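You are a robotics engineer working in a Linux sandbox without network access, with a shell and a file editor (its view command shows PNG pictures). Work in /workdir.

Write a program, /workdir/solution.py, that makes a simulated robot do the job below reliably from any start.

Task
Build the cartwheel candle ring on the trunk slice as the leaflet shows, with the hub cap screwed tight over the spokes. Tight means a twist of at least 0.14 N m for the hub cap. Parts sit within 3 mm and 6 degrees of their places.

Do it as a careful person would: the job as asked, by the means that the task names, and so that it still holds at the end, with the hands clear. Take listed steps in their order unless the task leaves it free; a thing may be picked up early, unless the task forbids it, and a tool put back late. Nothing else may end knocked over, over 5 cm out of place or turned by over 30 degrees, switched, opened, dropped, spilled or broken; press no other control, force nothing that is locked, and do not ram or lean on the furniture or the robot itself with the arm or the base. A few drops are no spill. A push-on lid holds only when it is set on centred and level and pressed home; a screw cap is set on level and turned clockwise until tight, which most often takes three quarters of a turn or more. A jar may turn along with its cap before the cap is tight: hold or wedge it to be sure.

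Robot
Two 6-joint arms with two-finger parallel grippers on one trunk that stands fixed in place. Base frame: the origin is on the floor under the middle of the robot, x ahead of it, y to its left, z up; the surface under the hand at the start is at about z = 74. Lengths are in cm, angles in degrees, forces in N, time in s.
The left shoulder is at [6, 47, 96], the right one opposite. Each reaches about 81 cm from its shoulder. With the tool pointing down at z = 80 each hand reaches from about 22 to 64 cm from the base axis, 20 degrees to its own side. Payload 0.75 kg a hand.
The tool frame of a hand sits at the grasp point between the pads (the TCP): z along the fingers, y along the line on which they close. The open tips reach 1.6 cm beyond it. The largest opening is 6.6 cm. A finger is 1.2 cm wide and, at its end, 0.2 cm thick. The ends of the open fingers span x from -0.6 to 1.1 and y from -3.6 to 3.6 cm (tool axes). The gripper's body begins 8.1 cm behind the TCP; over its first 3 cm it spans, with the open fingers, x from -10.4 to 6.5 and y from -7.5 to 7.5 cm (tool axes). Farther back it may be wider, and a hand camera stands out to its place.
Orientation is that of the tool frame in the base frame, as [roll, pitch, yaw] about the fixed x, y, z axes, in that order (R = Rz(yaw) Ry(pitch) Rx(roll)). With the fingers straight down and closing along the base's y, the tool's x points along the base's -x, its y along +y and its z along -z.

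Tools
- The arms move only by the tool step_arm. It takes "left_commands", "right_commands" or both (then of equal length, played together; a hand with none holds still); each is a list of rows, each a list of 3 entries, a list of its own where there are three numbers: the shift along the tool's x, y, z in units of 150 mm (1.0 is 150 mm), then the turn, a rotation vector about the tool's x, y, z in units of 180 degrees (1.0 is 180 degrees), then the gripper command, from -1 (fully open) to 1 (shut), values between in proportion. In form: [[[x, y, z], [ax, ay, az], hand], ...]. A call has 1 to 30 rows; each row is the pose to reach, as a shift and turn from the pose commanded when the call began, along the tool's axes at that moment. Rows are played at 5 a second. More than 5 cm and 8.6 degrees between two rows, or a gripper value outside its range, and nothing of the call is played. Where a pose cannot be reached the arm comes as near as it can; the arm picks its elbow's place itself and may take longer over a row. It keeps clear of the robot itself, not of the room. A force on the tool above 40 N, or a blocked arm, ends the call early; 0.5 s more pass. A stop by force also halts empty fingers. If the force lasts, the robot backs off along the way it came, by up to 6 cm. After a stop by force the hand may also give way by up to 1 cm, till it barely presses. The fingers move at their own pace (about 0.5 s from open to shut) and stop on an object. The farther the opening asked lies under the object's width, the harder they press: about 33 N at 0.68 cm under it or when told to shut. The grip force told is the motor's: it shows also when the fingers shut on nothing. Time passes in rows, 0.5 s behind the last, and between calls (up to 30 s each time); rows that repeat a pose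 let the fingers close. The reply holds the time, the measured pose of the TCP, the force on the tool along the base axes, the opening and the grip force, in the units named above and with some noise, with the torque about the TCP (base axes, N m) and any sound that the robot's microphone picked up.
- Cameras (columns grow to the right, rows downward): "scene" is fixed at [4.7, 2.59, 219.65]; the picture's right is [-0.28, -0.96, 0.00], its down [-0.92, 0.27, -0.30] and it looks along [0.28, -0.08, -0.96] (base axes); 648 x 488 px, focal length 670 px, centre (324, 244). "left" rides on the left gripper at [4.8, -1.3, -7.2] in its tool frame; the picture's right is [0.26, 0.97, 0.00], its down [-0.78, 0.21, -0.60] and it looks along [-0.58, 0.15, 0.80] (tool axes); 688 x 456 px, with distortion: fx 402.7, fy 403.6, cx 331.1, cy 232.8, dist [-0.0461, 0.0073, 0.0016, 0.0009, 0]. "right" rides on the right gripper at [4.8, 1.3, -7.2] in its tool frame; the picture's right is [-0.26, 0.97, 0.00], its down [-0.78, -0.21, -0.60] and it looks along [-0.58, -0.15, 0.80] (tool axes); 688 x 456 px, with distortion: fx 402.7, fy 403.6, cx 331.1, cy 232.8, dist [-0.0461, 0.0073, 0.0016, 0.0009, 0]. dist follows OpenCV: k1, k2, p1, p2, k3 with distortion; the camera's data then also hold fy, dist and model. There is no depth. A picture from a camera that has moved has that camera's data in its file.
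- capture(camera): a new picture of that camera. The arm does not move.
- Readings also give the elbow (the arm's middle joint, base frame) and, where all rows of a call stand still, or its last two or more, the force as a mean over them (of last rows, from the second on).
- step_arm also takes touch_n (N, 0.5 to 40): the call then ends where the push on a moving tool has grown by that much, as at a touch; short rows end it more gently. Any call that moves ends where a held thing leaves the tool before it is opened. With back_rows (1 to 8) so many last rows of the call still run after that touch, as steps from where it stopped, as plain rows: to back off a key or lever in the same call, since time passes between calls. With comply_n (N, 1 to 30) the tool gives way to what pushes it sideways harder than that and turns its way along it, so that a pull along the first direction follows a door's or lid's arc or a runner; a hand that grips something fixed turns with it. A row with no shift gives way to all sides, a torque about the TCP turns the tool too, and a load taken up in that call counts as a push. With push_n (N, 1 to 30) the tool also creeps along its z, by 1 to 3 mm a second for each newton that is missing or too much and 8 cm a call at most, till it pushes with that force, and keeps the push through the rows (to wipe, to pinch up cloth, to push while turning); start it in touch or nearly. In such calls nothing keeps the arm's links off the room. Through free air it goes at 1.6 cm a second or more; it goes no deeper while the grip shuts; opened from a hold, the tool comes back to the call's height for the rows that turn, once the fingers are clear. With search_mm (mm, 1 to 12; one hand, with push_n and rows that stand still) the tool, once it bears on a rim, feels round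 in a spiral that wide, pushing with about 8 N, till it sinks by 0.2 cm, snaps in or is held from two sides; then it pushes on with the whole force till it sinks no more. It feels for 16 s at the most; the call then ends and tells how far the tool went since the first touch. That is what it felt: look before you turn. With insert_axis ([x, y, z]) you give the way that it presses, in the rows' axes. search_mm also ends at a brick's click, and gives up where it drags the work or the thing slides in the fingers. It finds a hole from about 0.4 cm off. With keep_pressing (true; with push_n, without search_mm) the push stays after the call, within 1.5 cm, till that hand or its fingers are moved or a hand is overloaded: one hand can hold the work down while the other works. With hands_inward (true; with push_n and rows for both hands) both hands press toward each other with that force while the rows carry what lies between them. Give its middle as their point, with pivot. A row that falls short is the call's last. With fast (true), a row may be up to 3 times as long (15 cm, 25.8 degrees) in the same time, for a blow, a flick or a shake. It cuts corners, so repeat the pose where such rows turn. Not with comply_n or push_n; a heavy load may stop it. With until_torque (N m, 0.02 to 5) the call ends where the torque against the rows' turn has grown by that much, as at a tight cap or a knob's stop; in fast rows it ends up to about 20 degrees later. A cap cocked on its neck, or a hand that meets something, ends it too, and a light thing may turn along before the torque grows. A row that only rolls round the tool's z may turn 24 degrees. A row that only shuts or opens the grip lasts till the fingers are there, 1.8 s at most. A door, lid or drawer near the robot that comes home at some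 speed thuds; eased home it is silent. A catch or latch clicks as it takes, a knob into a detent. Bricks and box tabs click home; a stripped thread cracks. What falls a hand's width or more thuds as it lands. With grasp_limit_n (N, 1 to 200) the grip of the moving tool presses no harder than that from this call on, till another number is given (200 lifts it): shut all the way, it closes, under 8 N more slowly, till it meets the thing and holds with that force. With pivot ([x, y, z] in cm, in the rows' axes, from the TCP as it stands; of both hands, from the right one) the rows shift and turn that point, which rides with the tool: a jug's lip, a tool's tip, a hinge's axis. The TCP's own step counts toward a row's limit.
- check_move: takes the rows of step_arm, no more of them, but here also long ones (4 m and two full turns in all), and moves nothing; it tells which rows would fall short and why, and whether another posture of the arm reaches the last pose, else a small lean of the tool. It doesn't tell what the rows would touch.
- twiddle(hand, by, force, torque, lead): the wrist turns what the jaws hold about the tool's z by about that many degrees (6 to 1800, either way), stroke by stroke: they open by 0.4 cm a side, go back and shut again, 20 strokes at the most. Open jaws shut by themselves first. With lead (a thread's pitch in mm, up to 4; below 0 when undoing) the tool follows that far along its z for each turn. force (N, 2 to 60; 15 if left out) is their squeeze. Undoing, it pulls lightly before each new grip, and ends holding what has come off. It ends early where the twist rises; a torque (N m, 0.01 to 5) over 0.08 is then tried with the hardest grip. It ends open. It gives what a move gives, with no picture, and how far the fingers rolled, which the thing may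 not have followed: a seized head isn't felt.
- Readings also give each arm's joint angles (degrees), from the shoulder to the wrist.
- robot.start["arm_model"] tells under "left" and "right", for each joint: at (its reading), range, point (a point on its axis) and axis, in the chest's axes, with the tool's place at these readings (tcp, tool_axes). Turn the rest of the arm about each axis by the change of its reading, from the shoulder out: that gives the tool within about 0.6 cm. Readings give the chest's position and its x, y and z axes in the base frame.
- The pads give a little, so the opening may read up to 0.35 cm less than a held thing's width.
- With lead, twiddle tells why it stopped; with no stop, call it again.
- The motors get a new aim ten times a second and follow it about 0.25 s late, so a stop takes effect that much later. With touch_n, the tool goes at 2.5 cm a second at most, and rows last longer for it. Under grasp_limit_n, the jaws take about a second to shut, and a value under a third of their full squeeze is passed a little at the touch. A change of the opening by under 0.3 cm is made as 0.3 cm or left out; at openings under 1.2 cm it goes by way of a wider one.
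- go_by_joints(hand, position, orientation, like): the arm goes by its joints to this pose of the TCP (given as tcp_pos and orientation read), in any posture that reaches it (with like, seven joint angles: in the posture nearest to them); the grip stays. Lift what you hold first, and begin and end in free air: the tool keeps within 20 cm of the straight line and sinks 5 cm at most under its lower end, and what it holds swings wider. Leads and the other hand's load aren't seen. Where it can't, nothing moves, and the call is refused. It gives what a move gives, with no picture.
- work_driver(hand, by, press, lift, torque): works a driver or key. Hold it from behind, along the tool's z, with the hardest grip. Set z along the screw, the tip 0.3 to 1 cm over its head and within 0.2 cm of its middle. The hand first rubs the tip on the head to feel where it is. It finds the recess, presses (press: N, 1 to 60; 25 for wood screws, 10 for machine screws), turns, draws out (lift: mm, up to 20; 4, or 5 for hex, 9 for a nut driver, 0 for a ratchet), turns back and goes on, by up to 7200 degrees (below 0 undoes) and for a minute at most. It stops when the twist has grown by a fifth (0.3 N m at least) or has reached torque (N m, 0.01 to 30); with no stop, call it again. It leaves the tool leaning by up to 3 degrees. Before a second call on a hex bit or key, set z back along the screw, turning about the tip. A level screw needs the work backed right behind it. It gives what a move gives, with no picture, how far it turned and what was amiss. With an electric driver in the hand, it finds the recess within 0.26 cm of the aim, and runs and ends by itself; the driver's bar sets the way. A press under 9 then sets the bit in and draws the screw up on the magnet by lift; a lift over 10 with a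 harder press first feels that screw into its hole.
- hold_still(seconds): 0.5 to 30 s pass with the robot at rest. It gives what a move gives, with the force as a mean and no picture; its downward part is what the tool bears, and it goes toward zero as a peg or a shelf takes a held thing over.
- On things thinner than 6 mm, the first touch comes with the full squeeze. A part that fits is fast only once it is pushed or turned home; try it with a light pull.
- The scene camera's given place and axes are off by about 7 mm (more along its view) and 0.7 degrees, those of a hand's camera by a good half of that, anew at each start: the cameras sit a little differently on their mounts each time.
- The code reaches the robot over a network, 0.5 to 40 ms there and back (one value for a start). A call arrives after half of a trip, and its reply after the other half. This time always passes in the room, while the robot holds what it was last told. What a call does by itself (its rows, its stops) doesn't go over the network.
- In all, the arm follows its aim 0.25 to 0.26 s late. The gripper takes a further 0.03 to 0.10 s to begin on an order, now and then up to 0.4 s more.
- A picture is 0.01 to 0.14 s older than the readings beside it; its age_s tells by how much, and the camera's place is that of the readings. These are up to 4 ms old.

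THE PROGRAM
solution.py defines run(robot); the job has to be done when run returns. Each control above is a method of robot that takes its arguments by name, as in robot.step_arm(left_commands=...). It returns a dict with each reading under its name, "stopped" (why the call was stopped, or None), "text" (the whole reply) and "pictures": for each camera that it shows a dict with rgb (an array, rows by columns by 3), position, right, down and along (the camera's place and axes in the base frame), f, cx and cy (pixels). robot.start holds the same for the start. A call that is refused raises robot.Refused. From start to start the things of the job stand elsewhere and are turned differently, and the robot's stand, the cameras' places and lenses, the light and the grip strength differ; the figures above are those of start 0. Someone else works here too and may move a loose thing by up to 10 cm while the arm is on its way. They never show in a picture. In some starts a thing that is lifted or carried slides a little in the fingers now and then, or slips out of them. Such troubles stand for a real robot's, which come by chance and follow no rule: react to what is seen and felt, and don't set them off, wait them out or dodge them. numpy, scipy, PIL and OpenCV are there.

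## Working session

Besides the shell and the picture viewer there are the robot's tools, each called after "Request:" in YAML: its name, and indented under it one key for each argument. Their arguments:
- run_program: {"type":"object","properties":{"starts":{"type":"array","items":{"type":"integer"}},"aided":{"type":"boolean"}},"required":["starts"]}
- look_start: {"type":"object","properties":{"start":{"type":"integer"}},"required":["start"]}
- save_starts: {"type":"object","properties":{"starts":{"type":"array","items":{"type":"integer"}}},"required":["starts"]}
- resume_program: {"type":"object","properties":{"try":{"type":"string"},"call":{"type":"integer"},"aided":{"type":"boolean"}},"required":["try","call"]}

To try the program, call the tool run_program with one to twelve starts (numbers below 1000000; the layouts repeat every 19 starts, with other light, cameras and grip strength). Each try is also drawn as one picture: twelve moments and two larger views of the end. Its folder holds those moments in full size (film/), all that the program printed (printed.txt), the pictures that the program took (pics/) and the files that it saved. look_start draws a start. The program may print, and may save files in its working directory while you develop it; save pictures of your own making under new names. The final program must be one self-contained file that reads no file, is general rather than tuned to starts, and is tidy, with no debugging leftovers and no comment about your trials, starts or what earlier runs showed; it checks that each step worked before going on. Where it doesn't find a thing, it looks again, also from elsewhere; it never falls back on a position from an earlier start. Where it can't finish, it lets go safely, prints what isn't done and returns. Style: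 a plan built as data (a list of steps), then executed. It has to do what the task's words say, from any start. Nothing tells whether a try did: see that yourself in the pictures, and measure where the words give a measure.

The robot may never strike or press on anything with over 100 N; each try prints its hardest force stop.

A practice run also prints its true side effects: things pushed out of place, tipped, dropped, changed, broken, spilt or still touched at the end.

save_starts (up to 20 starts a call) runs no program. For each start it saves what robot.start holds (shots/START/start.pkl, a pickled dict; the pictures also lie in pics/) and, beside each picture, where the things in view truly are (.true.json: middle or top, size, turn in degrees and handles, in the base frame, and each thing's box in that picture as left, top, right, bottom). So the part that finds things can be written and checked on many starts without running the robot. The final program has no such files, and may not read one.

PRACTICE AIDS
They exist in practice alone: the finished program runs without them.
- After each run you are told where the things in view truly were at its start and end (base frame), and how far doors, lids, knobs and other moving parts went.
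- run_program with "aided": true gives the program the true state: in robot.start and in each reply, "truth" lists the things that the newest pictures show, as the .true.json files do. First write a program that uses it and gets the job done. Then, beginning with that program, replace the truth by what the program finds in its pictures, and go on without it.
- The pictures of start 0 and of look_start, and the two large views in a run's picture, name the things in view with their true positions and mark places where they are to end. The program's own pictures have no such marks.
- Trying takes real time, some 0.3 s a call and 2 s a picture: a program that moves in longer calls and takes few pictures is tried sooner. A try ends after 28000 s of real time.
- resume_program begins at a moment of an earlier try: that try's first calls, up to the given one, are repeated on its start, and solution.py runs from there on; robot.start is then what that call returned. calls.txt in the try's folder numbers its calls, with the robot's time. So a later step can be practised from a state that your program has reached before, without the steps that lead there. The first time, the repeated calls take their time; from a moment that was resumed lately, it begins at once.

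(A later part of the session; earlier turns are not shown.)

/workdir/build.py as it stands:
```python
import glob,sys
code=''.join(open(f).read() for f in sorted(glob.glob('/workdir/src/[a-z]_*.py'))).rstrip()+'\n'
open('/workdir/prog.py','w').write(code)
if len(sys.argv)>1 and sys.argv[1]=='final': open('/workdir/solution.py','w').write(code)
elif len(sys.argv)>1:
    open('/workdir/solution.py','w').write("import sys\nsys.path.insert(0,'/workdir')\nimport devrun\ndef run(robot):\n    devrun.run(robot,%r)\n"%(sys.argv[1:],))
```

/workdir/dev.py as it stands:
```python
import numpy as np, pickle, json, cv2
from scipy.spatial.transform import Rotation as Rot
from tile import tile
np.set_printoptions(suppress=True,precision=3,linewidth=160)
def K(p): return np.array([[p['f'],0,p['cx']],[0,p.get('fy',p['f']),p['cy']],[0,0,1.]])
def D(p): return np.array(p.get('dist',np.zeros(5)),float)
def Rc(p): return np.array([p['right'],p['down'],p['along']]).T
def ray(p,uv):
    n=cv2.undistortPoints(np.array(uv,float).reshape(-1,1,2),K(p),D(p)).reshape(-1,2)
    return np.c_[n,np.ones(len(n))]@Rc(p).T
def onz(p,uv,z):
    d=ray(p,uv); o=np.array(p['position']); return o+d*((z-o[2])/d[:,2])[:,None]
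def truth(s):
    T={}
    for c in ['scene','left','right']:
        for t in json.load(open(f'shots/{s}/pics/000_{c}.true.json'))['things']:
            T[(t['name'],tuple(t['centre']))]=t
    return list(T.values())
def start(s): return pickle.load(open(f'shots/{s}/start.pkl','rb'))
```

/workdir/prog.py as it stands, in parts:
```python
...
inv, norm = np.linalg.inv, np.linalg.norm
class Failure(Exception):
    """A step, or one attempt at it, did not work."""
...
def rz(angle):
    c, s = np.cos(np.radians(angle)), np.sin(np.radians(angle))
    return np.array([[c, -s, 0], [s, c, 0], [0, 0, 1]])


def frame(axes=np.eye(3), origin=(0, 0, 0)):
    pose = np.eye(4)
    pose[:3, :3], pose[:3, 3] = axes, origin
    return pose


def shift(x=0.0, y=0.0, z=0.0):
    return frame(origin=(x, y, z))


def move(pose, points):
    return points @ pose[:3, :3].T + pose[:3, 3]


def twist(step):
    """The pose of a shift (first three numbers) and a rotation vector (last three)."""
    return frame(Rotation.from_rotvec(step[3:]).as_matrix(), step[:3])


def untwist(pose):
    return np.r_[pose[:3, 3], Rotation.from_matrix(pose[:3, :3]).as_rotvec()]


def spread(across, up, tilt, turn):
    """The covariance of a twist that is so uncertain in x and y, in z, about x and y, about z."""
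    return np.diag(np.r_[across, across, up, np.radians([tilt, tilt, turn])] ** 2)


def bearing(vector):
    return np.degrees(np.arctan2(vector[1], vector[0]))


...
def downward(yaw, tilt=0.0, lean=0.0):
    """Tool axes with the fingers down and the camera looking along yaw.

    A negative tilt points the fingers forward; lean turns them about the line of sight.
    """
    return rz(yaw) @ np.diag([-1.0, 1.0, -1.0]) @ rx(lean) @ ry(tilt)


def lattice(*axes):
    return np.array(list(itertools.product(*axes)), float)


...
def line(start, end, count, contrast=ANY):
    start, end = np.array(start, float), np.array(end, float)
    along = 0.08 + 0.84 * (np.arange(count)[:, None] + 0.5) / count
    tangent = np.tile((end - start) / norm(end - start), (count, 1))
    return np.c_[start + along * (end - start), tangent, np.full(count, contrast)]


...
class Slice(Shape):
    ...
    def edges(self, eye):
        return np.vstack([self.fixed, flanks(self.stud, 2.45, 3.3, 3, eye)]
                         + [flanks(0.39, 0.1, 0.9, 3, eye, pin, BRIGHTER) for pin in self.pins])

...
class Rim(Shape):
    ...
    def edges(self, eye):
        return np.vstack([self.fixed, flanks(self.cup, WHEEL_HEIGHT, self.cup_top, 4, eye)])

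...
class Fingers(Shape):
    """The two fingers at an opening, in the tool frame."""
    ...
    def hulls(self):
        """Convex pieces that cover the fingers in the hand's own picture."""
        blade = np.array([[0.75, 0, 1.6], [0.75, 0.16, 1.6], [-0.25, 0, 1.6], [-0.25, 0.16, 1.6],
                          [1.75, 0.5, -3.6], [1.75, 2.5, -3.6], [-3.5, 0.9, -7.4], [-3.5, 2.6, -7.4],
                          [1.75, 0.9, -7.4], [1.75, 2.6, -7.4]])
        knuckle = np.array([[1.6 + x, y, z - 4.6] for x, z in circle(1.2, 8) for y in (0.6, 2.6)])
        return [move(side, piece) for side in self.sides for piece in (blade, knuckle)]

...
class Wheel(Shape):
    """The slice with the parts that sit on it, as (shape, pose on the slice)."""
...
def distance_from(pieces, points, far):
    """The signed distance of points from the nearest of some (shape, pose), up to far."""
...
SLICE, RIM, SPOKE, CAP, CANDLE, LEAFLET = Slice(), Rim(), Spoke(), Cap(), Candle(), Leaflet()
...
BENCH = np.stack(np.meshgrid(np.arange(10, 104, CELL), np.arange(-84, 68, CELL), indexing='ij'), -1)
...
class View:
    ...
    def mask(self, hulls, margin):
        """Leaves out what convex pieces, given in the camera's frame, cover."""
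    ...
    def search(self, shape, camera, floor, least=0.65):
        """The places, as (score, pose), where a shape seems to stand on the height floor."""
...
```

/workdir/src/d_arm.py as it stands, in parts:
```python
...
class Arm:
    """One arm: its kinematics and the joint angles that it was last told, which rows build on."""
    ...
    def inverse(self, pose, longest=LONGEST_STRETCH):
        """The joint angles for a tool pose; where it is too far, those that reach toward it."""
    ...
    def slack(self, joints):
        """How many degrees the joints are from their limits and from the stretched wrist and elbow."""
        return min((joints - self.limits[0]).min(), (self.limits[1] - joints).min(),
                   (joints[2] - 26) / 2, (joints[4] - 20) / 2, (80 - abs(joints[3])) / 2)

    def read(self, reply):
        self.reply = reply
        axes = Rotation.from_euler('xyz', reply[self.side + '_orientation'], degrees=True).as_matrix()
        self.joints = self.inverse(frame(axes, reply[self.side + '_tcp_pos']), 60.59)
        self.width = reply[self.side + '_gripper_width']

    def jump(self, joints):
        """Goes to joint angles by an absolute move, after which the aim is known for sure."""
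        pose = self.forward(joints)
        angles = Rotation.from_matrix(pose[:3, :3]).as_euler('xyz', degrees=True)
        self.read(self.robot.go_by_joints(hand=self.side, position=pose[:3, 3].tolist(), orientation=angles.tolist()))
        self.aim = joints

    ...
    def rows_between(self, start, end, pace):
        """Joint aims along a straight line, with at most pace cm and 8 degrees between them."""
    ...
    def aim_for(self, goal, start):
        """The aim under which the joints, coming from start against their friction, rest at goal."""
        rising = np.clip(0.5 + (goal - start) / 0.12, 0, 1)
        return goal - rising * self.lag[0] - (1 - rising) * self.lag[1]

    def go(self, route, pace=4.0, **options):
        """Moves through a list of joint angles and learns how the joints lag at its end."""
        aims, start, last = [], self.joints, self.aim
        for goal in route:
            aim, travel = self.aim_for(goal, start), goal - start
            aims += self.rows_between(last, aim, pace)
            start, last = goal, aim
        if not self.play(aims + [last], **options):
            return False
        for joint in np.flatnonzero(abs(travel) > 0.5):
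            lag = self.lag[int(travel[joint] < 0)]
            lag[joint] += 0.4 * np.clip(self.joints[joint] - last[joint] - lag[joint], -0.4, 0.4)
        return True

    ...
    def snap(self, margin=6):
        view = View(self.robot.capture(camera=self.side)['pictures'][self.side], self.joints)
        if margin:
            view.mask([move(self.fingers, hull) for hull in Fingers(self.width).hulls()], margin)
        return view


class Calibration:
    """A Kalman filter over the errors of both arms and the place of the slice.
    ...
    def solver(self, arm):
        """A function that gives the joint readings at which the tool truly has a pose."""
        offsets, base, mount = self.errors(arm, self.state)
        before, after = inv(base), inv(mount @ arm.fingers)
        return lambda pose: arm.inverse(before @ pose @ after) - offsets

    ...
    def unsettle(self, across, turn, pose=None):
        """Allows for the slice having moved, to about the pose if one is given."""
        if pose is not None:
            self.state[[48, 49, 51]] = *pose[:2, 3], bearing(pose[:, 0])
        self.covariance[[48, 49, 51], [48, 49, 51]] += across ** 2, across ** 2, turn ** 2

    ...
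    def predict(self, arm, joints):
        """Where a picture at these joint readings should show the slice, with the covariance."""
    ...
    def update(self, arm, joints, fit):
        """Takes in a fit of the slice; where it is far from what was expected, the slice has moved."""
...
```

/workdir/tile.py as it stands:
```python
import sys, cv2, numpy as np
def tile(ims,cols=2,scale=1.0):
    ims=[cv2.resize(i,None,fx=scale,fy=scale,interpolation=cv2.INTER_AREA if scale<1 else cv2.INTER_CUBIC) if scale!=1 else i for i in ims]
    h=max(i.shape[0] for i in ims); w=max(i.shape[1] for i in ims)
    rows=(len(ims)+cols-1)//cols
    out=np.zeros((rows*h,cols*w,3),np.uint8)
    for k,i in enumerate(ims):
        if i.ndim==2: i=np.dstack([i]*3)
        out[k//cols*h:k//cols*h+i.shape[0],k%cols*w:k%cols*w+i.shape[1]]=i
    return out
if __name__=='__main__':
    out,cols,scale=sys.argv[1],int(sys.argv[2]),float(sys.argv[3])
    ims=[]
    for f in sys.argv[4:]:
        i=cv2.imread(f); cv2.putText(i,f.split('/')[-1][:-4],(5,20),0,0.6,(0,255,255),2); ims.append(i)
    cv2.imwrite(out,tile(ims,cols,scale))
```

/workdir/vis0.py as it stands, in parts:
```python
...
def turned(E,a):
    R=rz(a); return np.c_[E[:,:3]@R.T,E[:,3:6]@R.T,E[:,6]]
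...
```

```bash
cd /workdir && python3 - <<'E'
import re
p='src/d_arm.py'; s=open(p).read()
s=s.replace("""        aims, start, last = [], self.joints, self.aim
        for goal in route:
""","""        start = self.joints
        last = self.aim_for(route[0], start) - (route[0] - start)
        aims = self.rows_between(self.aim, last, pace)
        for goal in route:
""")
open(p,'w').write(s)
E
cat > src/e_bench.py <<'E'
# ---------------------------------------------------------------------------- the bench

class Thing:
    """A loose part: its shape, its pose, and from how far it was measured."""

    def __init__(self, shape, pose, sight):
        self.shape, self.pose, self.sight = shape, pose, sight


Load = namedtuple('Load', 'shape pose')


class Bench:
    """What is known of the table and the things on it, and the ways to look and move there."""

    def __init__(self, robot):
        self.robot = robot
        self.left, self.right = Arm(robot, 'left'), Arm(robot, 'right')
        self.calibration = Calibration()
        self.active = None
        self.load = None
        self.loose, self.seated, self.fixtures = [], {}, []
        self.green, self.seen = np.zeros((2, *BENCH.shape[:2]))
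        self.near_edge, self.right_end = 22.0, -54.0

    @property
    def table(self):
        return self.wheel[2, 3] - SLICE.thickness

    @property
    def wheel(self):
        return self.calibration.wheel()

    def hand(self, arm):
        return self.calibration.hand(arm, arm.joints)

    def obstacles(self, apart=()):
        pieces = [(shape, self.wheel @ pose) for shape, pose in Wheel(self.seated.values()).pieces]
        return pieces + [(thing.shape, thing.pose) for thing in self.loose if thing not in apart] + self.fixtures

    # Moving

    def room(self, poses, balls, obstacles):
        """The least gap between balls that ride with the tool, at some poses, and anything else."""
        points = np.array([move(pose, balls[:, :3]) for pose in poses])
        x, y, height = points[..., 0], points[..., 1], points[..., 2] - self.table
        gaps = [distance_from(obstacles, points, 9), height + 0.5, y - self.right_end,
                np.maximum(x - self.near_edge + 4, height - 8)]
        return (np.minimum.reduce(gaps) - balls[:, 3]).min()

    def balls(self, arm):
        balls = Fingers(max(arm.width, arm.opening)).balls()
        if self.load:
            points = move(self.load.pose, self.load.shape.edges(np.array([9.0, 0, 9]))[::3, :3])
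            balls = np.vstack([balls, np.c_[points, np.full(len(points), 0.3)]])
        return balls

    def use(self, arm):
        """Makes an arm the working one, with the other out of its way."""
        if self.active not in (None, arm):
            self.park(self.active)
        self.active = arm

    def park(self, arm):
        self.travel(arm, arm.inverse(self.parking(arm)))

    @staticmethod
    def parking(arm):
        return frame(downward(0), (30, 42 * arm.outward, 105))

    def drive(self, arm, route, **options):
        if not arm.go(route, **options):
            raise Failure(f'the {arm.side} arm was stopped: {arm.reply["stopped"]}')

    def travel(self, arm, goal, margin=1.2):
        """Goes to joint angles by the lowest way that is free: straight, or up, over and down."""
        solve, balls, obstacles = self.calibration.solver(arm), self.balls(arm), self.obstacles()
        ends = self.hand(arm), self.calibration.hand(arm, goal)
        lowest = min(end[2, 3] for end in ends)
        for height in lowest + np.array([0, 2, 4, 6, 8, 11, 15, 20, 26]):
            first, last = [solve(shift(z=max(height - end[2, 3], 0)) @ end) for end in ends]
            way = np.linspace(first, last, 3 + int(abs(last - first).max() / 2))
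            if self.room([self.calibration.hand(arm, joints) for joints in way], balls, obstacles) > margin:
                break
        else:
            raise Failure(f'no free way for the {arm.side} arm')
        route = [joints for joints, end in ((first, arm.joints), (last, goal)) if abs(joints - end).max() > 0.5]
        self.drive(arm, route + [goal])
        if abs(arm.joints - goal).max() > 3:
            arm.jump(arm.aim_for(goal, goal))

    def slide(self, arm, goal, pace=1.0, **options):
        """Moves the tool to a pose along a straight line."""
        solve, start = self.calibration.solver(arm), self.hand(arm)
        step = untwist(inv(start) @ goal)
        parts = np.linspace(0, 1, 2 + int(norm(step[:3]) / 2))[1:]
        self.drive(arm, [solve(start @ twist(part * step)) for part in parts], pace=pace, **options)

    def viewpoint(self, arm, target, distance, yaw=None, tilt=10.0, margin=2.0):
        """Joint angles at which the camera has a point in clear view, in about the attitude asked."""
        solve, balls, obstacles = self.calibration.solver(arm), self.balls(arm), self.obstacles()
        yaw = bearing(target - arm.shoulder) if yaw is None else yaw
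        changes = lattice(np.arange(-180, 180, 15), np.arange(-70, 40, 7), [1, 1.25, 1.55, 1.9])
        costs = abs(changes[:, 0]) / 25 + abs(changes[:, 1]) / 12 + (changes[:, 2] - 1) * 6
        for turn, tip, farther in changes[np.argsort(costs)]:
            axes = downward(yaw + turn, tilt + tip)
            sight = move(inv(arm.fingers), np.array([0, -0.15, 1]) * distance * farther)
            pose = frame(axes, target - axes @ sight)
            if arm.slack(solve(pose)) > 3 and self.room([pose], balls, obstacles) > margin:
                return solve(pose)
        raise Failure(f'the {arm.side} arm finds no place to look from')

    def look_at(self, arm, target, distance, **attitude):
        self.use(arm)
        self.travel(arm, self.viewpoint(arm, np.array(target, float), distance, **attitude))
        return arm.snap()

    # The slice

    def measure_wheel(self, arm, view):
        """Calibrates on the wheel as a view shows it; tells whether it was there."""
        expected, scope = self.calibration.predict(arm, view.joints)
        others = [(self.load.shape, arm.fingers @ self.load.pose)] if self.load else []
        for extra in (spread(0.15, 0.05, 0.1, 0.5), spread(1.2, 0.1, 0.2, 4)):
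            fit = view.fit(Wheel(self.seated.values()), expected, 2 * scope + extra, others)
            if fit.score > 0.35 and fit.support > 15:
                self.calibration.update(arm, view.joints, fit)
                return True
        return False

    def find_wheel(self, arm):
        """Searches for the slice, wherever it lies and however it is turned."""
        known = self.wheel[:2, 3] if self.wheel[0, 3] else (46, 0)
        spots = [known, (44, 14), (44, -14), (60, 0), (50, 30), (50, -30)]
        for x, y in spots:
            view = self.look_at(arm, (x, y, self.table), 42, tilt=5, margin=12)
            for _, place in view.search(SLICE, self.calibration.camera(arm, view.joints), self.wheel[2, 3], 0.5)[:1]:
                view = self.look_at(arm, place[:3, 3], 34, tilt=5, margin=8)
                if self.lock_wheel(arm, view):
                    return
        raise Failure('the trunk slice is not to be seen')

    def lock_wheel(self, arm, view):
        camera = self.calibration.camera(arm, view.joints)
        for _, place in view.search(SLICE, camera, self.wheel[2, 3], 0.5)[:1]:
            turns = bearing(self.wheel[:, 0]) + np.arange(-60, 60, 8)
            fit = max((view.fit(Wheel(self.seated.values()), inv(camera) @ place @ frame(rz(turn)),
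                                spread(0.8, 1.2, 2.5, 4)) for turn in turns), key=lambda fit: fit.support)
            if fit.score > 0.4:
                self.calibration.unsettle(5, 10, camera @ fit.pose)
                self.calibration.predict(arm, view.joints)
                self.calibration.update(arm, view.joints, fit)
                return True
        return False

    def calibrate(self, arm):
        """Looks at the slice in several attitudes, and measures the fingers against it."""
        fingers = []
        for turn, tilt, distance in ((0, 0, 32), (55, 10, 26), (25, -20, 24), (-20, 20, 26), (-55, -5, 22), (0, -10, 17)):
            self.use(arm)
            target = self.wheel[:3, 3]
            yaw = bearing(target - arm.shoulder) + turn
            self.travel(arm, self.viewpoint(arm, target, distance, yaw, tilt, margin=6))
            view = arm.snap(0)
            fingers.append(view.fit(Fingers(arm.width), inv(arm.mount), spread(0.4, 0.45, 0.35, 0.35)))
            arm.fingers = max(fingers, key=lambda fit: fit.support).pose
            view.mask([move(arm.fingers, hull) for hull in Fingers(arm.width).hulls()], 6)
            if not self.measure_wheel(arm, view):
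                self.find_wheel(arm)

    # Loose parts

    def survey(self, arm, spots):
        for x, y in spots:
            view = self.look_at(arm, (x, y, self.table), 36, tilt=12, margin=12)
            self.take_stock(arm, view)

    def take_stock(self, arm, view):
        pass


E
cat > src/z_run.py <<'E'
def run(robot):
    bench = Bench(robot)
    for arm in (bench.right, bench.left):
        arm.jump(arm.inverse(bench.parking(arm)))
    bench.find_wheel(bench.left)
    bench.calibrate(bench.left)
    bench.survey(bench.left, [(28, 12), (28, 36), (46, 42), (46, 24), (64, 40), (66, 20)])
    bench.calibrate(bench.right)
    bench.survey(bench.right, [(28, -8), (27, -30), (30, -54), (46, -56), (44, -38), (46, -20), (64, -18), (66, -36), (64, -54)])
    bench.park(bench.right)
E
cat > devrun.py <<'E'
"""Dev harness: records replies, traces, checkpoints. Not part of the final program."""
import pickle, time, traceback, copyreg, io, sys, os, json
import numpy as np, cv2
import prog
np.set_printoptions(suppress=True,precision=2,linewidth=170)
SHAPES={k:v for k,v in vars(prog).items() if isinstance(v,prog.Shape)}
class Rec:
    def __init__(s,robot,n0=0): s._r=robot; s.start=robot.start; s.Refused=robot.Refused; s.log=[]; s.n=n0; s.t=0
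    def __getattr__(s,name):
        f=getattr(s._r,name)
        def call(**kw):
            s.n+=1
            try: r=f(**kw)
            except s.Refused as e: s.log.append((s.n,name,kw,str(e))); raise
            s.log.append((s.n,name,kw,strip(r))); s.t=r.get('t',s.t)
            if r.get('stopped'): print('   [%d] STOP'%s.n,r['stopped'])
            if 'sound' in r.get('text','').lower(): print('   [%d]'%s.n,[l for l in r['text'].split('\n') if 'sound' in l.lower()])
            return r
        return call
def strip(r): return {**r,'pictures':{k:{a:b for a,b in p.items() if a!='rgb'} for k,p in r.get('pictures',{}).items()}}
class P(pickle.Pickler):
    def persistent_id(s,o):
        if isinstance(o,(Rec,Replay)): return 'robot'
        for k,v in SHAPES.items():
            if o is v: return k
def dumps(o):
    b=io.BytesIO(); P(b).dump(o); return b.getvalue()
def loads(b,robot=None):
    u=pickle.Unpickler(io.BytesIO(b)); u.persistent_load=lambda k:robot if k=='robot' else SHAPES[k]; return u.load()
def picture(folder,n,cam,meta): return {**meta,'rgb':cv2.imread('%s/pics/%03d_%s.png'%(folder,n+1,cam))[:,:,::-1].copy()}
class Replay:
    class Refused(Exception): pass
    def __init__(s,folder,n0=None):
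        d=pickle.load(open(folder+'/log.pkl','rb')); s.folder=folder; s.start=d['start']; s.log=[e for e in d['log'] if n0 is None or e[0]>n0]; s.k=0; s.n=0; s.t=0
    def __getattr__(s,name):
        def call(**kw):
            if s.k>=len(s.log): raise SystemExit('log ends')
            n,nm,k0,r=s.log[s.k]; s.k+=1; s.n=n
            if nm!=name: raise SystemExit('diverged at %d: %s/%s'%(n,nm,name))
            if isinstance(r,str): raise s.Refused(r)
            s.t=r.get('t',s.t)
            return {**r,'pictures':{c:picture(s.folder,n,c,m) for c,m in r['pictures'].items()}}
        return call
def run(robot,args):
    import hooks
    n0=int(args[2]) if args[0]=='resume' else 0
    R=Rec(robot,n0); S=hooks.install(R); t0=time.time(); c0=time.process_time()
    try:
        if args[0]=='resume': hooks.resume(R,args[1],n0,args[3:])
        else: prog.run(R)
    except Exception: traceback.print_exc(file=sys.stdout)
    finally:
        pickle.dump(dict(start=strip(robot.start),log=R.log,**S),open('log.pkl','wb'))
        print('calls %d pics %d simt %.0f real %.0f cpu %.0f'%(R.n,sum(e[1]=='capture' for e in R.log),R.t,time.time()-t0,time.process_time()-c0))
E
cat > hooks.py <<'E'
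import prog, devrun, numpy as np
from prog import *
def wrap_method(cls,name,after=None,before=None):
    f=getattr(cls,name)
    def g(self,*a,**k):
        if before: before(self,*a,**k)
        r=f(self,*a,**k)
        if after: after(self,r,*a,**k)
        return r
    setattr(cls,name,g)
def install(R):
    S=dict(views=[],fits=[],checks={})
    def stock(b,arm,view,*a,**k): S['views'].append(dict(n=R.n,side=arm.side,joints=view.joints,camera=b.calibration.camera(arm,view.joints),fingers=arm.fingers,width=arm.width,table=b.table,wheel=b.wheel))
    wrap_method(Bench,'take_stock',before=stock)
    def cal(b,r,arm): print('[%d] cal'%R.n,arm.side,b.calibration.state[b.calibration.BLOCKS[arm.side]:][:6],'wheel',b.calibration.state[48:],'fingers',untwist(arm.mount@arm.fingers)[:3],'lag',arm.lag[:,1:3].ravel())
    wrap_method(Bench,'calibrate',after=cal)
    wrap_method(Bench,'find_wheel',before=lambda b,arm:print('[%d] find wheel'%R.n))
    wrap_method(Arm,'jump',before=lambda a,q:R.n>2 and print('[%d] JUMP'%R.n,a.side,a.joints,q))
    return S
E
python3 build.py dev && cat solution.py
```

```text
import sys
sys.path.insert(0,'/workdir')
import devrun
def run(robot):
    devrun.run(robot,['dev'])
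```

Request:
run_program:
  starts: [17]

```text
start 17: the program ran to its end; ended at 3 s after 2 calls; force stops 0; side effects: none; picture: runs/008_start17/film.png
truly, at the start (base frame, cm): trunk slice middle [60.1, -6.6, 77.5], turned -85.0 degrees; rim piece middle [42.5, 25.8, 76.0], turned -4.0 degrees; red candle middle [43.3, -42.6, 77.6], turned 123.0 degrees; rim piece middle [56.3, 27.4, 76.0], turned 14.0 degrees; red candle middle [37.9, -47.0, 77.6], turned 130.0 degrees; rim piece middle [71.9, 29.6, 76.0], turned -171.0 degrees; red candle middle [38.9, -13.2, 77.6], turned 62.0 degrees; wheel spoke middle [61.9, -40.0, 74.6], turned 5.0 degrees; wheel spoke middle [41.3, -32.3, 74.6], turned 169.0 degrees; wheel spoke middle [42.4, -28.1, 74.6], turned -6.0 degrees; wheel spoke middle [69.3, -30.5, 74.6], turned -58.0 degrees; wheel spoke middle [59.1, -32.3, 74.6], turned -159.0 degrees; wheel spoke middle [50.2, -49.3, 74.6], turned -72.0 degrees; hub cap middle [74.9, -49.7, 75.3], turned 99.0 degrees
truly, at the end (base frame, cm): trunk slice middle [60.1, -6.6, 77.5], turned -85.0 degrees; rim piece middle [42.5, 25.8, 76.0], turned -4.0 degrees; red candle middle [43.3, -42.6, 77.6], turned 123.0 degrees; rim piece middle [56.3, 27.4, 76.0], turned 14.0 degrees; red candle middle [37.9, -47.0, 77.6], turned 130.0 degrees; rim piece middle [71.9, 29.6, 76.0], turned -171.0 degrees; red candle middle [38.9, -13.2, 77.6], turned 62.0 degrees; wheel spoke middle [61.9, -40.0, 74.6], turned 5.0 degrees; wheel spoke middle [41.3, -32.3, 74.6], turned 169.0 degrees; wheel spoke middle [42.4, -28.1, 74.6], turned -6.0 degrees; wheel spoke middle [69.3, -30.5, 74.6], turned -58.0 degrees; wheel spoke middle [59.1, -32.3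, 74.6], turned -159.0 degrees; wheel spoke middle [50.2, -49.3, 74.6], turned -72.0 degrees; hub cap middle [74.9, -49.7, 75.3], turned 99.0 degrees
[2] find wheel
Traceback (most recent call last):
  File "/workdir/devrun.py", line 50, in run
    else: prog.run(R)
          ~~~~~~~~^^^
  File "/workdir/prog.py", line 938, in run
    bench.find_wheel(bench.left)
    ~~~~~~~~~~~~~~~~^^^^^^^^^^^^
  File "/workdir/hooks.py", line 7, in g
    r=f(self,*a,**k)
  File "/workdir/prog.py", line 888, in find_wheel
    view = self.look_at(arm, (x, y, self.table), 42, tilt=5, margin=12)
  File "/workdir/prog.py", line 867, in look_at
    self.travel(arm, self.viewpoint(arm, np.array(target, float), distance, **attitude))
                     ~~~~~~~~~~~~~~^^^^^^^^^^^^^^^^^^^^^^^^^^^^^^^^^^^^^^^^^^^^^^^^^^^^
  File "/workdir/prog.py", line 863, in viewpoint
    raise Failure(f'the {arm.side} arm finds no place to look from')
prog.Failure: the left arm finds no place to look from
calls 2 pics 0 simt 3 real 2 cpu 0
```

```bash
cd /workdir && python3 - <<'E'
p='src/e_bench.py'; s=open(p).read()
s=s.replace("tilt=10.0, margin=2.0):","tilt=10.0, above=0.0):")
s=s.replace("if arm.slack(solve(pose)) > 3 and self.room([pose], balls, obstacles) > margin:","if pose[2, 3] > self.table + above and arm.slack(solve(pose)) > 3 and self.room([pose], balls, obstacles) > 2:")
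s=s.replace("42, tilt=5, margin=12","42, tilt=5, above=24").replace("34, tilt=5, margin=8","34, tilt=5, above=18").replace("yaw, tilt, margin=6","yaw, tilt, above=13").replace("tilt=12, margin=12","tilt=12, above=20")
s=s.replace("distance_from(obstacles, points, 9)","distance_from(obstacles, points, 8)")
open(p,'w').write(s)
E
python3 build.py dev
```

```text
(no output)
```

Request:
run_program:
  starts: [17]

```text
start 17: the program ran to its end; ended at 74 s after 62 calls; force stops 0; side effects: none; picture: runs/009_start17/film.png
truly, at the start (base frame, cm): trunk slice middle [60.1, -6.6, 77.5], turned -85.0 degrees; rim piece middle [42.5, 25.8, 76.0], turned -4.0 degrees; red candle middle [43.3, -42.6, 77.6], turned 123.0 degrees; rim piece middle [56.3, 27.4, 76.0], turned 14.0 degrees; red candle middle [37.9, -47.0, 77.6], turned 130.0 degrees; rim piece middle [71.9, 29.6, 76.0], turned -171.0 degrees; red candle middle [38.9, -13.2, 77.6], turned 62.0 degrees; wheel spoke middle [61.9, -40.0, 74.6], turned 5.0 degrees; wheel spoke middle [41.3, -32.3, 74.6], turned 169.0 degrees; wheel spoke middle [42.4, -28.1, 74.6], turned -6.0 degrees; wheel spoke middle [69.3, -30.5, 74.6], turned -58.0 degrees; wheel spoke middle [59.1, -32.3, 74.6], turned -159.0 degrees; wheel spoke middle [50.2, -49.3, 74.6], turned -72.0 degrees; hub cap middle [74.9, -49.7, 75.3], turned 99.0 degrees
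truly, at the end (base frame, cm): trunk slice middle [60.1, -6.6, 77.5], turned -85.0 degrees; rim piece middle [42.5, 25.8, 76.0], turned -4.0 degrees; red candle middle [43.3, -42.6, 77.6], turned 123.0 degrees; rim piece middle [56.3, 27.4, 76.0], turned 14.0 degrees; red candle middle [37.9, -47.0, 77.6], turned 130.0 degrees; rim piece middle [71.9, 29.6, 76.0], turned -171.0 degrees; red candle middle [38.9, -13.2, 77.6], turned 62.0 degrees; wheel spoke middle [61.9, -40.0, 74.6], turned 5.0 degrees; wheel spoke middle [41.3, -32.3, 74.6], turned 169.0 degrees; wheel spoke middle [42.4, -28.1, 74.6], turned -6.0 degrees; wheel spoke middle [69.3, -30.5, 74.6], turned -58.0 degrees; wheel spoke middle [59.1, -32.3, 74.6], turned -159.0 degrees; wheel spoke middle [50.2, -49.3, 74.6], turned -72.0 degrees; hub cap middle [74.9, -49.7, 75.3], turned 99.0 degrees
[2] find wheel
[18] cal left [-0.01  0.15 -0.19  1.68 -1.33  0.49] wheel [61.2  -6.04 77.37 35.66] fingers [ 0.44 -0.26  0.33] lag [ 0.5  -0.22  2.28  1.09]
[43] cal right [-0.85  0.18 -0.34  0.82  2.71  0.49] wheel [60.02 -7.02 77.17 34.59] fingers [-0.45 -0.    0.77] lag [0.13 0.28 2.15 1.07]
calls 62 pics 29 simt 74 real 49 cpu 2
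```

Request:
run_program:
  starts: [22,64,104,143,186,225]

```text
start 22: the program ran to its end; ended at 73 s after 62 calls; force stops 0; side effects: none; picture: runs/010_start22/film.png
truly, at the start (base frame, cm): trunk slice middle [49.3, -9.6, 77.5], turned -92.0 degrees; rim piece middle [33.6, 20.8, 76.0], turned 0.0 degrees; red candle middle [27.8, -15.4, 77.6], turned -78.0 degrees; rim piece middle [46.9, 26.3, 76.0], turned 0.0 degrees; red candle middle [45.9, -56.6, 77.6], turned -62.0 degrees; rim piece middle [62.7, 28.4, 76.0], turned 7.0 degrees; red candle middle [40.4, -35.8, 77.6], turned -159.0 degrees; wheel spoke middle [45.5, -29.9, 74.6], turned -161.0 degrees; wheel spoke middle [36.5, -57.9, 74.6], turned 76.0 degrees; wheel spoke middle [47.2, -40.2, 74.6], turned 117.0 degrees; wheel spoke middle [32.5, -35.6, 74.6], turned -108.0 degrees; wheel spoke middle [59.7, -29.2, 74.6], turned -10.0 degrees; wheel spoke middle [55.3, -54.2, 74.6], turned -82.0 degrees; hub cap middle [71.4, -37.5, 75.3], turned -140.0 degrees
truly, at the end (base frame, cm): trunk slice middle [49.3, -9.6, 77.5], turned -92.0 degrees; rim piece middle [33.6, 20.8, 76.0], turned 0.0 degrees; red candle middle [27.8, -15.4, 77.6], turned -78.0 degrees; rim piece middle [46.9, 26.3, 76.0], turned 0.0 degrees; red candle middle [45.9, -56.6, 77.6], turned -62.0 degrees; rim piece middle [62.7, 28.4, 76.0], turned 7.0 degrees; red candle middle [40.4, -35.8, 77.6], turned -159.0 degrees; wheel spoke middle [45.5, -29.9, 74.6], turned -161.0 degrees; wheel spoke middle [36.5, -57.9, 74.6], turned 76.0 degrees; wheel spoke middle [47.2, -40.2, 74.6], turned 117.0 degrees; wheel spoke middle [32.5, -35.6, 74.6], turned -108.0 degrees; wheel spoke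 middle [59.7, -29.2, 74.6], turned -10.0 degrees; wheel spoke middle [55.3, -54.2, 74.6], turned -82.0 degrees; hub cap middle [71.4, -37.5, 75.3], turned -140.0 degrees
[2] find wheel
[18] cal left [ 0.06  0.13 -0.43 -2.85 -1.05 -0.6 ] wheel [ 48.98 -10.51  77.31  27.16] fingers [-0.08 -0.24  0.13] lag [ 0.41 -0.2   2.1   0.8 ]
[43] cal right [-0.88 -0.14 -0.01  1.34  1.78  1.84] wheel [ 49.14 -10.1   77.34  27.38] fingers [-0.33 -0.15 -0.05] lag [0.14 0.13 2.02 0.96]
calls 62 pics 29 simt 73 real 53 cpu 2

start 64: the program ran to its end; ended at 74 s after 62 calls; force stops 0; side effects: none; picture: runs/010_start64/film.png
truly, at the start (base frame, cm): trunk slice middle [41.9, -6.7, 77.5], turned -16.0 degrees; rim piece middle [27.5, 29.3, 76.0], turned 1.0 degrees; red candle middle [26.5, -29.1, 77.6], turned -23.0 degrees; rim piece middle [39.1, 28.0, 76.0], turned -8.0 degrees; red candle middle [58.6, -29.2, 77.6], turned 7.0 degrees; rim piece middle [57.3, 28.7, 76.0], turned -25.0 degrees; red candle middle [23.8, -34.2, 77.6], turned 172.0 degrees; wheel spoke middle [28.6, -47.4, 74.6], turned -98.0 degrees; wheel spoke middle [39.6, -29.8, 74.6], turned -178.0 degrees; wheel spoke middle [32.5, -41.9, 74.6], turned -86.0 degrees; wheel spoke middle [44.0, -47.9, 74.6], turned -2.0 degrees; wheel spoke middle [48.6, -37.0, 74.6], turned -43.0 degrees; wheel spoke middle [67.6, -33.8, 74.6], turned 16.0 degrees; hub cap middle [67.8, -44.1, 75.3], turned -136.0 degrees; leaflet middle [75.5, -8.3, 87.3], turned -92.0 degrees
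truly, at the end (base frame, cm): trunk slice middle [41.9, -6.7, 77.5], turned -16.0 degrees; rim piece middle [27.5, 29.3, 76.0], turned 1.0 degrees; red candle middle [26.5, -29.1, 77.6], turned -23.0 degrees; rim piece middle [39.1, 28.0, 76.0], turned -8.0 degrees; red candle middle [58.6, -29.2, 77.6], turned 7.0 degrees; rim piece middle [57.3, 28.7, 76.0], turned -25.0 degrees; red candle middle [23.8, -34.2, 77.6], turned 172.0 degrees; wheel spoke middle [28.6, -47.4, 74.6], turned -98.0 degrees; wheel spoke middle [39.6, -29.8, 74.6], turned -178.0 degrees; wheel spoke middle [32.5, -41.9, 74.6], turned -86.0 degrees; wheel spoke middle [44.0, -47.9, 74.6], turned -2.0 degrees; wheel spoke middle [48.6, -37.0, 74.6], turned -43.0 degrees; wheel spoke middle [67.6, -33.8, 74.6], turned 16.0 degrees; hub cap middle [67.8, -44.1, 75.3], turned -136.0 degrees
[2] find wheel
[18] cal left [ 0.1  -0.19  0.79 -1.44 -0.34 -0.3 ] wheel [ 41.21  -7.    77.41 -16.84] fingers [ 0.17  0.12 -0.33] lag [ 0.42 -0.08  2.09  1.12]
[43] cal right [ 0.22 -0.08 -0.09  0.38 -1.31 -1.55] wheel [ 42.11  -6.5   77.32 -15.97] fingers [-0.18 -0.15  0.6 ] lag [ 0.23 -0.12  1.93  0.94]
calls 62 pics 29 simt 74 real 52 cpu 2

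start 104: the program ran to its end; ended at 75 s after 66 calls; force stops 0; side effects: none; picture: runs/010_start104/film.png
truly, at the start (base frame, cm): trunk slice middle [53.0, -10.0, 77.5], turned -90.0 degrees; rim piece middle [38.1, 24.8, 76.0], turned 1.0 degrees; red candle middle [39.9, -48.8, 77.6], turned 43.0 degrees; rim piece middle [52.5, 23.3, 76.0], turned -6.0 degrees; red candle middle [62.7, -41.3, 77.6], turned 175.0 degrees; rim piece middle [64.6, 23.1, 76.0], turned 4.0 degrees; red candle middle [71.1, -30.3, 77.6], turned 31.0 degrees; wheel spoke middle [45.2, -62.7, 74.6], turned -166.0 degrees; wheel spoke middle [68.0, -36.8, 74.6], turned -175.0 degrees; wheel spoke middle [34.2, -7.5, 74.6], turned 86.0 degrees; wheel spoke middle [61.1, -31.3, 74.6], turned 18.0 degrees; wheel spoke middle [55.2, -55.5, 74.6], turned 3.0 degrees; wheel spoke middle [46.8, -32.0, 74.6], turned 62.0 degrees; hub cap middle [37.8, -40.1, 75.3], turned 82.0 degrees
truly, at the end (base frame, cm): trunk slice middle [54.1, -3.9, 77.5], turned -91.0 degrees; rim piece middle [38.1, 24.8, 76.0], turned 1.0 degrees; red candle middle [39.9, -48.8, 77.6], turned 43.0 degrees; rim piece middle [52.5, 23.3, 76.0], turned -6.0 degrees; red candle middle [62.7, -41.3, 77.6], turned 175.0 degrees; rim piece middle [64.6, 23.1, 76.0], turned 4.0 degrees; red candle middle [71.1, -30.3, 77.6], turned 31.0 degrees; wheel spoke middle [45.2, -62.7, 74.6], turned -166.0 degrees; wheel spoke middle [68.0, -36.8, 74.6], turned -175.0 degrees; wheel spoke middle [34.2, -7.5, 74.6], turned 86.0 degrees; wheel spoke middle [61.1, -31.3, 74.6], turned 18.0 degrees; wheel spoke middle [55.2, -55.5, 74.6], turned 3.0 degrees; wheel spoke middle [46.8, -32.0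, 74.6], turned 62.0 degrees; hub cap middle [37.8, -40.1, 75.3], turned 82.0 degrees
[2] find wheel
[12] find wheel
[22] cal left [-0.   -0.04  0.18 -1.48 -0.71 -0.47] wheel [53.79 -4.46 77.25 28.94] fingers [-0.34 -0.43  0.33] lag [0.34 0.07 2.25 0.95]
[47] cal right [ 0.6  -0.06  0.18 -2.19 -1.43 -2.22] wheel [54.31 -4.15 77.4  29.36] fingers [ 0.53  0.1  -0.44] lag [0.24 0.24 2.01 0.96]
calls 66 pics 31 simt 75 real 55 cpu 3

start 143: the program ran to its end; ended at 75 s after 62 calls; force stops 0; side effects: none; picture: runs/010_start143/film.png
truly, at the start (base frame, cm): trunk slice middle [52.3, 4.2, 77.5], turned -89.0 degrees; rim piece middle [32.5, 34.7, 76.0], turned -5.0 degrees; red candle middle [40.8, -24.0, 77.6], turned 63.0 degrees; rim piece middle [45.9, 38.3, 76.0], turned -7.0 degrees; red candle middle [36.6, -16.6, 77.6], turned -86.0 degrees; rim piece middle [62.6, 40.8, 76.0], turned 172.0 degrees; red candle middle [42.8, -31.7, 77.6], turned 56.0 degrees; wheel spoke middle [32.6, -25.9, 74.6], turned 42.0 degrees; wheel spoke middle [66.5, -23.4, 74.6], turned 160.0 degrees; wheel spoke middle [30.0, -4.2, 74.6], turned 54.0 degrees; wheel spoke middle [45.4, -14.8, 74.6], turned -179.0 degrees; wheel spoke middle [76.8, -37.4, 74.6], turned 142.0 degrees; wheel spoke middle [47.9, -44.7, 74.6], turned 46.0 degrees; hub cap middle [53.6, -22.1, 75.3], turned 106.0 degrees
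truly, at the end (base frame, cm): trunk slice middle [52.3, 4.2, 77.5], turned -89.0 degrees; rim piece middle [32.5, 34.7, 76.0], turned -5.0 degrees; red candle middle [40.8, -24.0, 77.6], turned 63.0 degrees; rim piece middle [45.9, 38.3, 76.0], turned -7.0 degrees; red candle middle [36.6, -16.6, 77.6], turned -86.0 degrees; rim piece middle [62.6, 40.8, 76.0], turned 172.0 degrees; red candle middle [42.8, -31.7, 77.6], turned 56.0 degrees; wheel spoke middle [32.6, -25.9, 74.6], turned 42.0 degrees; wheel spoke middle [66.5, -23.4, 74.6], turned 160.0 degrees; wheel spoke middle [45.4, -14.8, 74.6], turned -179.0 degrees; wheel spoke middle [76.8, -37.4, 74.6], turned 142.0 degrees; wheel spoke middle [47.9, -44.7, 74.6], turned 46.0 degrees; hub cap middle [53.6, -22.1, 75.3], turned 106.0 degrees
[2] find wheel
[18] cal left [-0.13 -0.1   0.04  4.   -1.46 -1.53] wheel [53.55  5.43 77.81 31.72] fingers [ 0.39 -0.3  -0.65] lag [0.38 0.04 2.1  1.01]
[43] cal right [ 0.5   0.14  0.53 -2.81  0.39 -4.16] wheel [52.42  3.97 77.54 30.36] fingers [-0.68 -0.41  0.56] lag [ 0.46 -0.13  2.11  1.  ]
calls 62 pics 29 simt 75 real 54 cpu 2

start 186: the program ran to its end; ended at 58 s after 48 calls; force stops 1, the hardest at 40 N; side effects: none; picture: runs/010_start186/film.png
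truly, at the start (base frame, cm): trunk slice middle [45.0, 5.3, 77.5], turned -91.0 degrees; rim piece middle [27.1, 40.2, 76.0], turned -4.0 degrees; rim piece middle [40.1, 34.3, 76.0], turned 4.0 degrees; red candle middle [45.7, -15.3, 77.6], turned -70.0 degrees; rim piece middle [56.0, 38.0, 76.0], turned -14.0 degrees; red candle middle [60.2, -15.1, 77.6], turned -111.0 degrees; wheel spoke middle [46.6, -38.4, 74.6], turned 170.0 degrees; wheel spoke middle [31.2, -48.2, 74.6], turned -132.0 degrees; wheel spoke middle [53.5, -20.0, 74.6], turned 1.0 degrees; wheel spoke middle [29.1, -16.9, 74.6], turned -167.0 degrees; wheel spoke middle [39.0, -29.3, 74.6], turned 2.0 degrees; wheel spoke middle [68.3, -24.7, 74.6], turned -165.0 degrees; hub cap middle [26.8, -32.0, 75.3], turned 15.0 degrees
truly, at the end (base frame, cm): trunk slice middle [45.0, 5.3, 77.5], turned -91.0 degrees; rim piece middle [27.1, 40.2, 76.0], turned -4.0 degrees; red candle middle [23.8, 5.6, 77.6], turned -152.0 degrees; rim piece middle [40.1, 34.3, 76.0], turned 4.0 degrees; red candle middle [45.7, -15.3, 77.6], turned -70.0 degrees; rim piece middle [56.0, 38.0, 76.0], turned -14.0 degrees; red candle middle [60.2, -15.1, 77.6], turned -111.0 degrees; wheel spoke middle [46.6, -38.4, 74.6], turned 170.0 degrees; wheel spoke middle [31.2, -48.2, 74.6], turned -132.0 degrees; wheel spoke middle [53.5, -20.0, 74.6], turned 1.0 degrees; wheel spoke middle [29.1, -16.9, 74.6], turned -167.0 degrees; wheel spoke middle [39.0, -29.3, 74.6], turned 2.0 degrees; wheel spoke middle [68.3, -24.7, 74.6], turned -165.0 degrees; hub cap middle [26.8, -32.0, 75.3], turned 15.0 degrees
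[2] find wheel
[18] cal left [ 0.02 -0.08 -0.22 -0.22  0.53  0.08] wheel [44.91  5.24 77.44 29.37] fingers [-0.14 -0.09  0.03] lag [ 0.47 -0.02  1.9   0.6 ]
[43] cal right [ 0.47  0.05 -0.03 -2.47  0.77  0.38] wheel [44.88  5.02 77.41 29.32] fingers [-0.06  0.01  0.31] lag [ 0.35 -0.46  2.33  0.81]
   [48] STOP stopped in row 10 (right hand): the force on the tool passed its limit at 40 N (the readings are from after the stop); the commanded pose is now the measured one
Traceback (most recent call last):
  File "/workdir/devrun.py", line 50, in run
    else: prog.run(R)
          ~~~~~~~~^^^
  File "/workdir/prog.py", line 942, in run
    bench.survey(bench.right, [(28, -8), (27, -30), (30, -54), (46, -56), (44, -38), (46, -20), (64, -18), (66, -36), (64, -54)])
    ~~~~~~~~~~~~^^^^^^^^^^^^^^^^^^^^^^^^^^^^^^^^^^^^^^^^^^^^^^^^^^^^^^^^^^^^^^^^^^^^^^^^^^^^^^^^^^^^^^^^^^^^^^^^^^^^^^^^^^^^^^^^^
  File "/workdir/prog.py", line 927, in survey
    view = self.look_at(arm, (x, y, self.table), 36, tilt=12, above=20)
  File "/workdir/prog.py", line 867, in look_at
    self.travel(arm, self.viewpoint(arm, np.array(target, float), distance, **attitude))
    ~~~~~~~~~~~^^^^^^^^^^^^^^^^^^^^^^^^^^^^^^^^^^^^^^^^^^^^^^^^^^^^^^^^^^^^^^^^^^^^^^^^^
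  File "/workdir/prog.py", line 840, in travel
    self.drive(arm, route + [goal])
    ~~~~~~~~~~^^^^^^^^^^^^^^^^^^^^^
  File "/workdir/prog.py", line 825, in drive
    raise Failure(f'the {arm.side} arm was stopped: {arm.reply["stopped"]}')
prog.Failure: the right arm was stopped: stopped in row 10 (right hand): the force on the tool passed its limit at 40 N (the readings are from after the stop); the commanded pose is now the measured one
calls 48 pics 22 simt 58 real 44 cpu 2

start 225: the program ran to its end; ended at 76 s after 62 calls; force stops 0; side effects: none; picture: runs/010_start225/film.png
truly, at the start (base frame, cm): trunk slice middle [47.1, 1.9, 77.5], turned -91.0 degrees; rim piece middle [27.8, 34.7, 76.0], turned -3.0 degrees; red candle middle [38.3, -49.7, 77.6], turned 178.0 degrees; rim piece middle [39.2, 33.1, 76.0], turned 0.0 degrees; red candle middle [37.0, -19.4, 77.6], turned 83.0 degrees; rim piece middle [52.0, 32.4, 76.0], turned 9.0 degrees; red candle middle [74.0, -23.8, 77.6], turned 145.0 degrees; wheel spoke middle [29.1, -35.6, 74.6], turned -84.0 degrees; wheel spoke middle [25.8, -19.5, 74.6], turned 74.0 degrees; wheel spoke middle [32.1, -53.7, 74.6], turned -127.0 degrees; wheel spoke middle [57.4, -27.4, 74.6], turned -66.0 degrees; wheel spoke middle [40.7, -35.3, 74.6], turned 2.0 degrees; wheel spoke middle [56.8, -49.5, 74.6], turned 101.0 degrees; hub cap middle [60.2, -39.6, 75.3], turned -172.0 degrees
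truly, at the end (base frame, cm): trunk slice middle [47.1, 1.9, 77.5], turned -91.0 degrees; rim piece middle [27.8, 34.7, 76.0], turned -3.0 degrees; red candle middle [38.3, -49.7, 77.6], turned 178.0 degrees; rim piece middle [39.2, 33.1, 76.0], turned 0.0 degrees; red candle middle [37.0, -19.4, 77.6], turned 83.0 degrees; rim piece middle [52.0, 32.4, 76.0], turned 9.0 degrees; red candle middle [74.0, -23.8, 77.6], turned 145.0 degrees; wheel spoke middle [29.1, -35.6, 74.6], turned -84.0 degrees; wheel spoke middle [25.8, -19.5, 74.6], turned 74.0 degrees; wheel spoke middle [32.1, -53.7, 74.6], turned -127.0 degrees; wheel spoke middle [57.4, -27.4, 74.6], turned -66.0 degrees; wheel spoke middle [40.7, -35.3, 74.6], turned 2.0 degrees; wheel spoke middle [56.8, -49.5, 74.6], turned 101.0 degrees; hub cap middle [60.2, -39.6, 75.3], turned -172.0 degrees
[2] find wheel
[18] cal left [ 0.07 -0.2   0.35  0.48 -0.01  4.  ] wheel [47.16  2.17 77.15 29.24] fingers [0.03 0.24 0.76] lag [ 0.44 -0.27  2.24  0.55]
[43] cal right [ 0.11 -0.04 -0.42  0.6  -0.61  5.3 ] wheel [47.2   2.15 77.32 29.28] fingers [-0.29  0.34  0.37] lag [ 0.53 -0.07  2.18  0.85]
calls 62 pics 29 simt 76 real 53 cpu 2
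```

```bash
cd /workdir && python3 -c "
from dev import *
import prog
d=pickle.load(open('runs/010_start186/log.pkl','rb'))
for e in d['log'][-5:]:
    if e[1]!='capture': print(e[0],e[1],len(e[2]['right_commands']),e[3]['right_tcp_pos'],e[3]['right_orientation'],e[3]['right_joint angles'],e[3]['right_contact_force'])
print(d['log'][-1][3]['text'][:600])
"; ls runs/010_start186/film
```

```text
44 step_arm 9 [21.89, -11.48, 100.41] [177.2, -11.4, -119.4] [64.1, 13.9, 0.0, 83.2, 3.5, 94.2, 3.6] [5.8, 12.2, 1.6]
46 step_arm 8 [19.91, -30.88, 100.83] [177.3, -10.1, -141.3] [45.6, -20.3, 0.0, 121.3, 3.9, 88.7, 6.7] [5.9, 4.4, 3.3]
48 step_arm 12 [17.0, -39.59, 95.25] [-171.3, 6.5, 165.5] [48.7, -39.2, 0.0, 144.9, -9.8, 79.3, 65.8] [3.6, -0.1, -7.4]
t: 57.9
left_tcp_pos: [29.28, 42.01, 105.38]
left_orientation: [-179.8, 0.8, 179.9]
left_contact_force: [-0.5, 0.2, 0.9]
left_torque: [0.02, 0.08, 0.0]
left_gripper_width: 6.59
left_grip_force: 0.0
left_joint angles: [12.1, -23.4, 0.0, 114.4, 0.0, 88.2, 12.0]
left_elbow: [-0.31, 48.3, 125.91]
right_tcp_pos: [17.0, -39.59, 95.25]
right_orientation: [-171.3, 6.5, 165.5]
right_contact_force: [3.6, -0.1, -7.4]
right_torque: [0.2, -0.17, 0.02]
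right_gripper_width: 6.59
right_grip_force: 0.1
right_joint angles: [48.7, -39.2, 0.0, 144.9, -9.8, 79.3, 65.8]
right_elbow: [-3.51, -57.81, 123.02]
right jo
00_0s.png
01_6s.png
02_12s.png
03_12s.png
04_19s.png
05_25s.png
06_32s.png
07_40s.png
08_47s.png
09_47s.png
10_53s.png
11_58s.png
```

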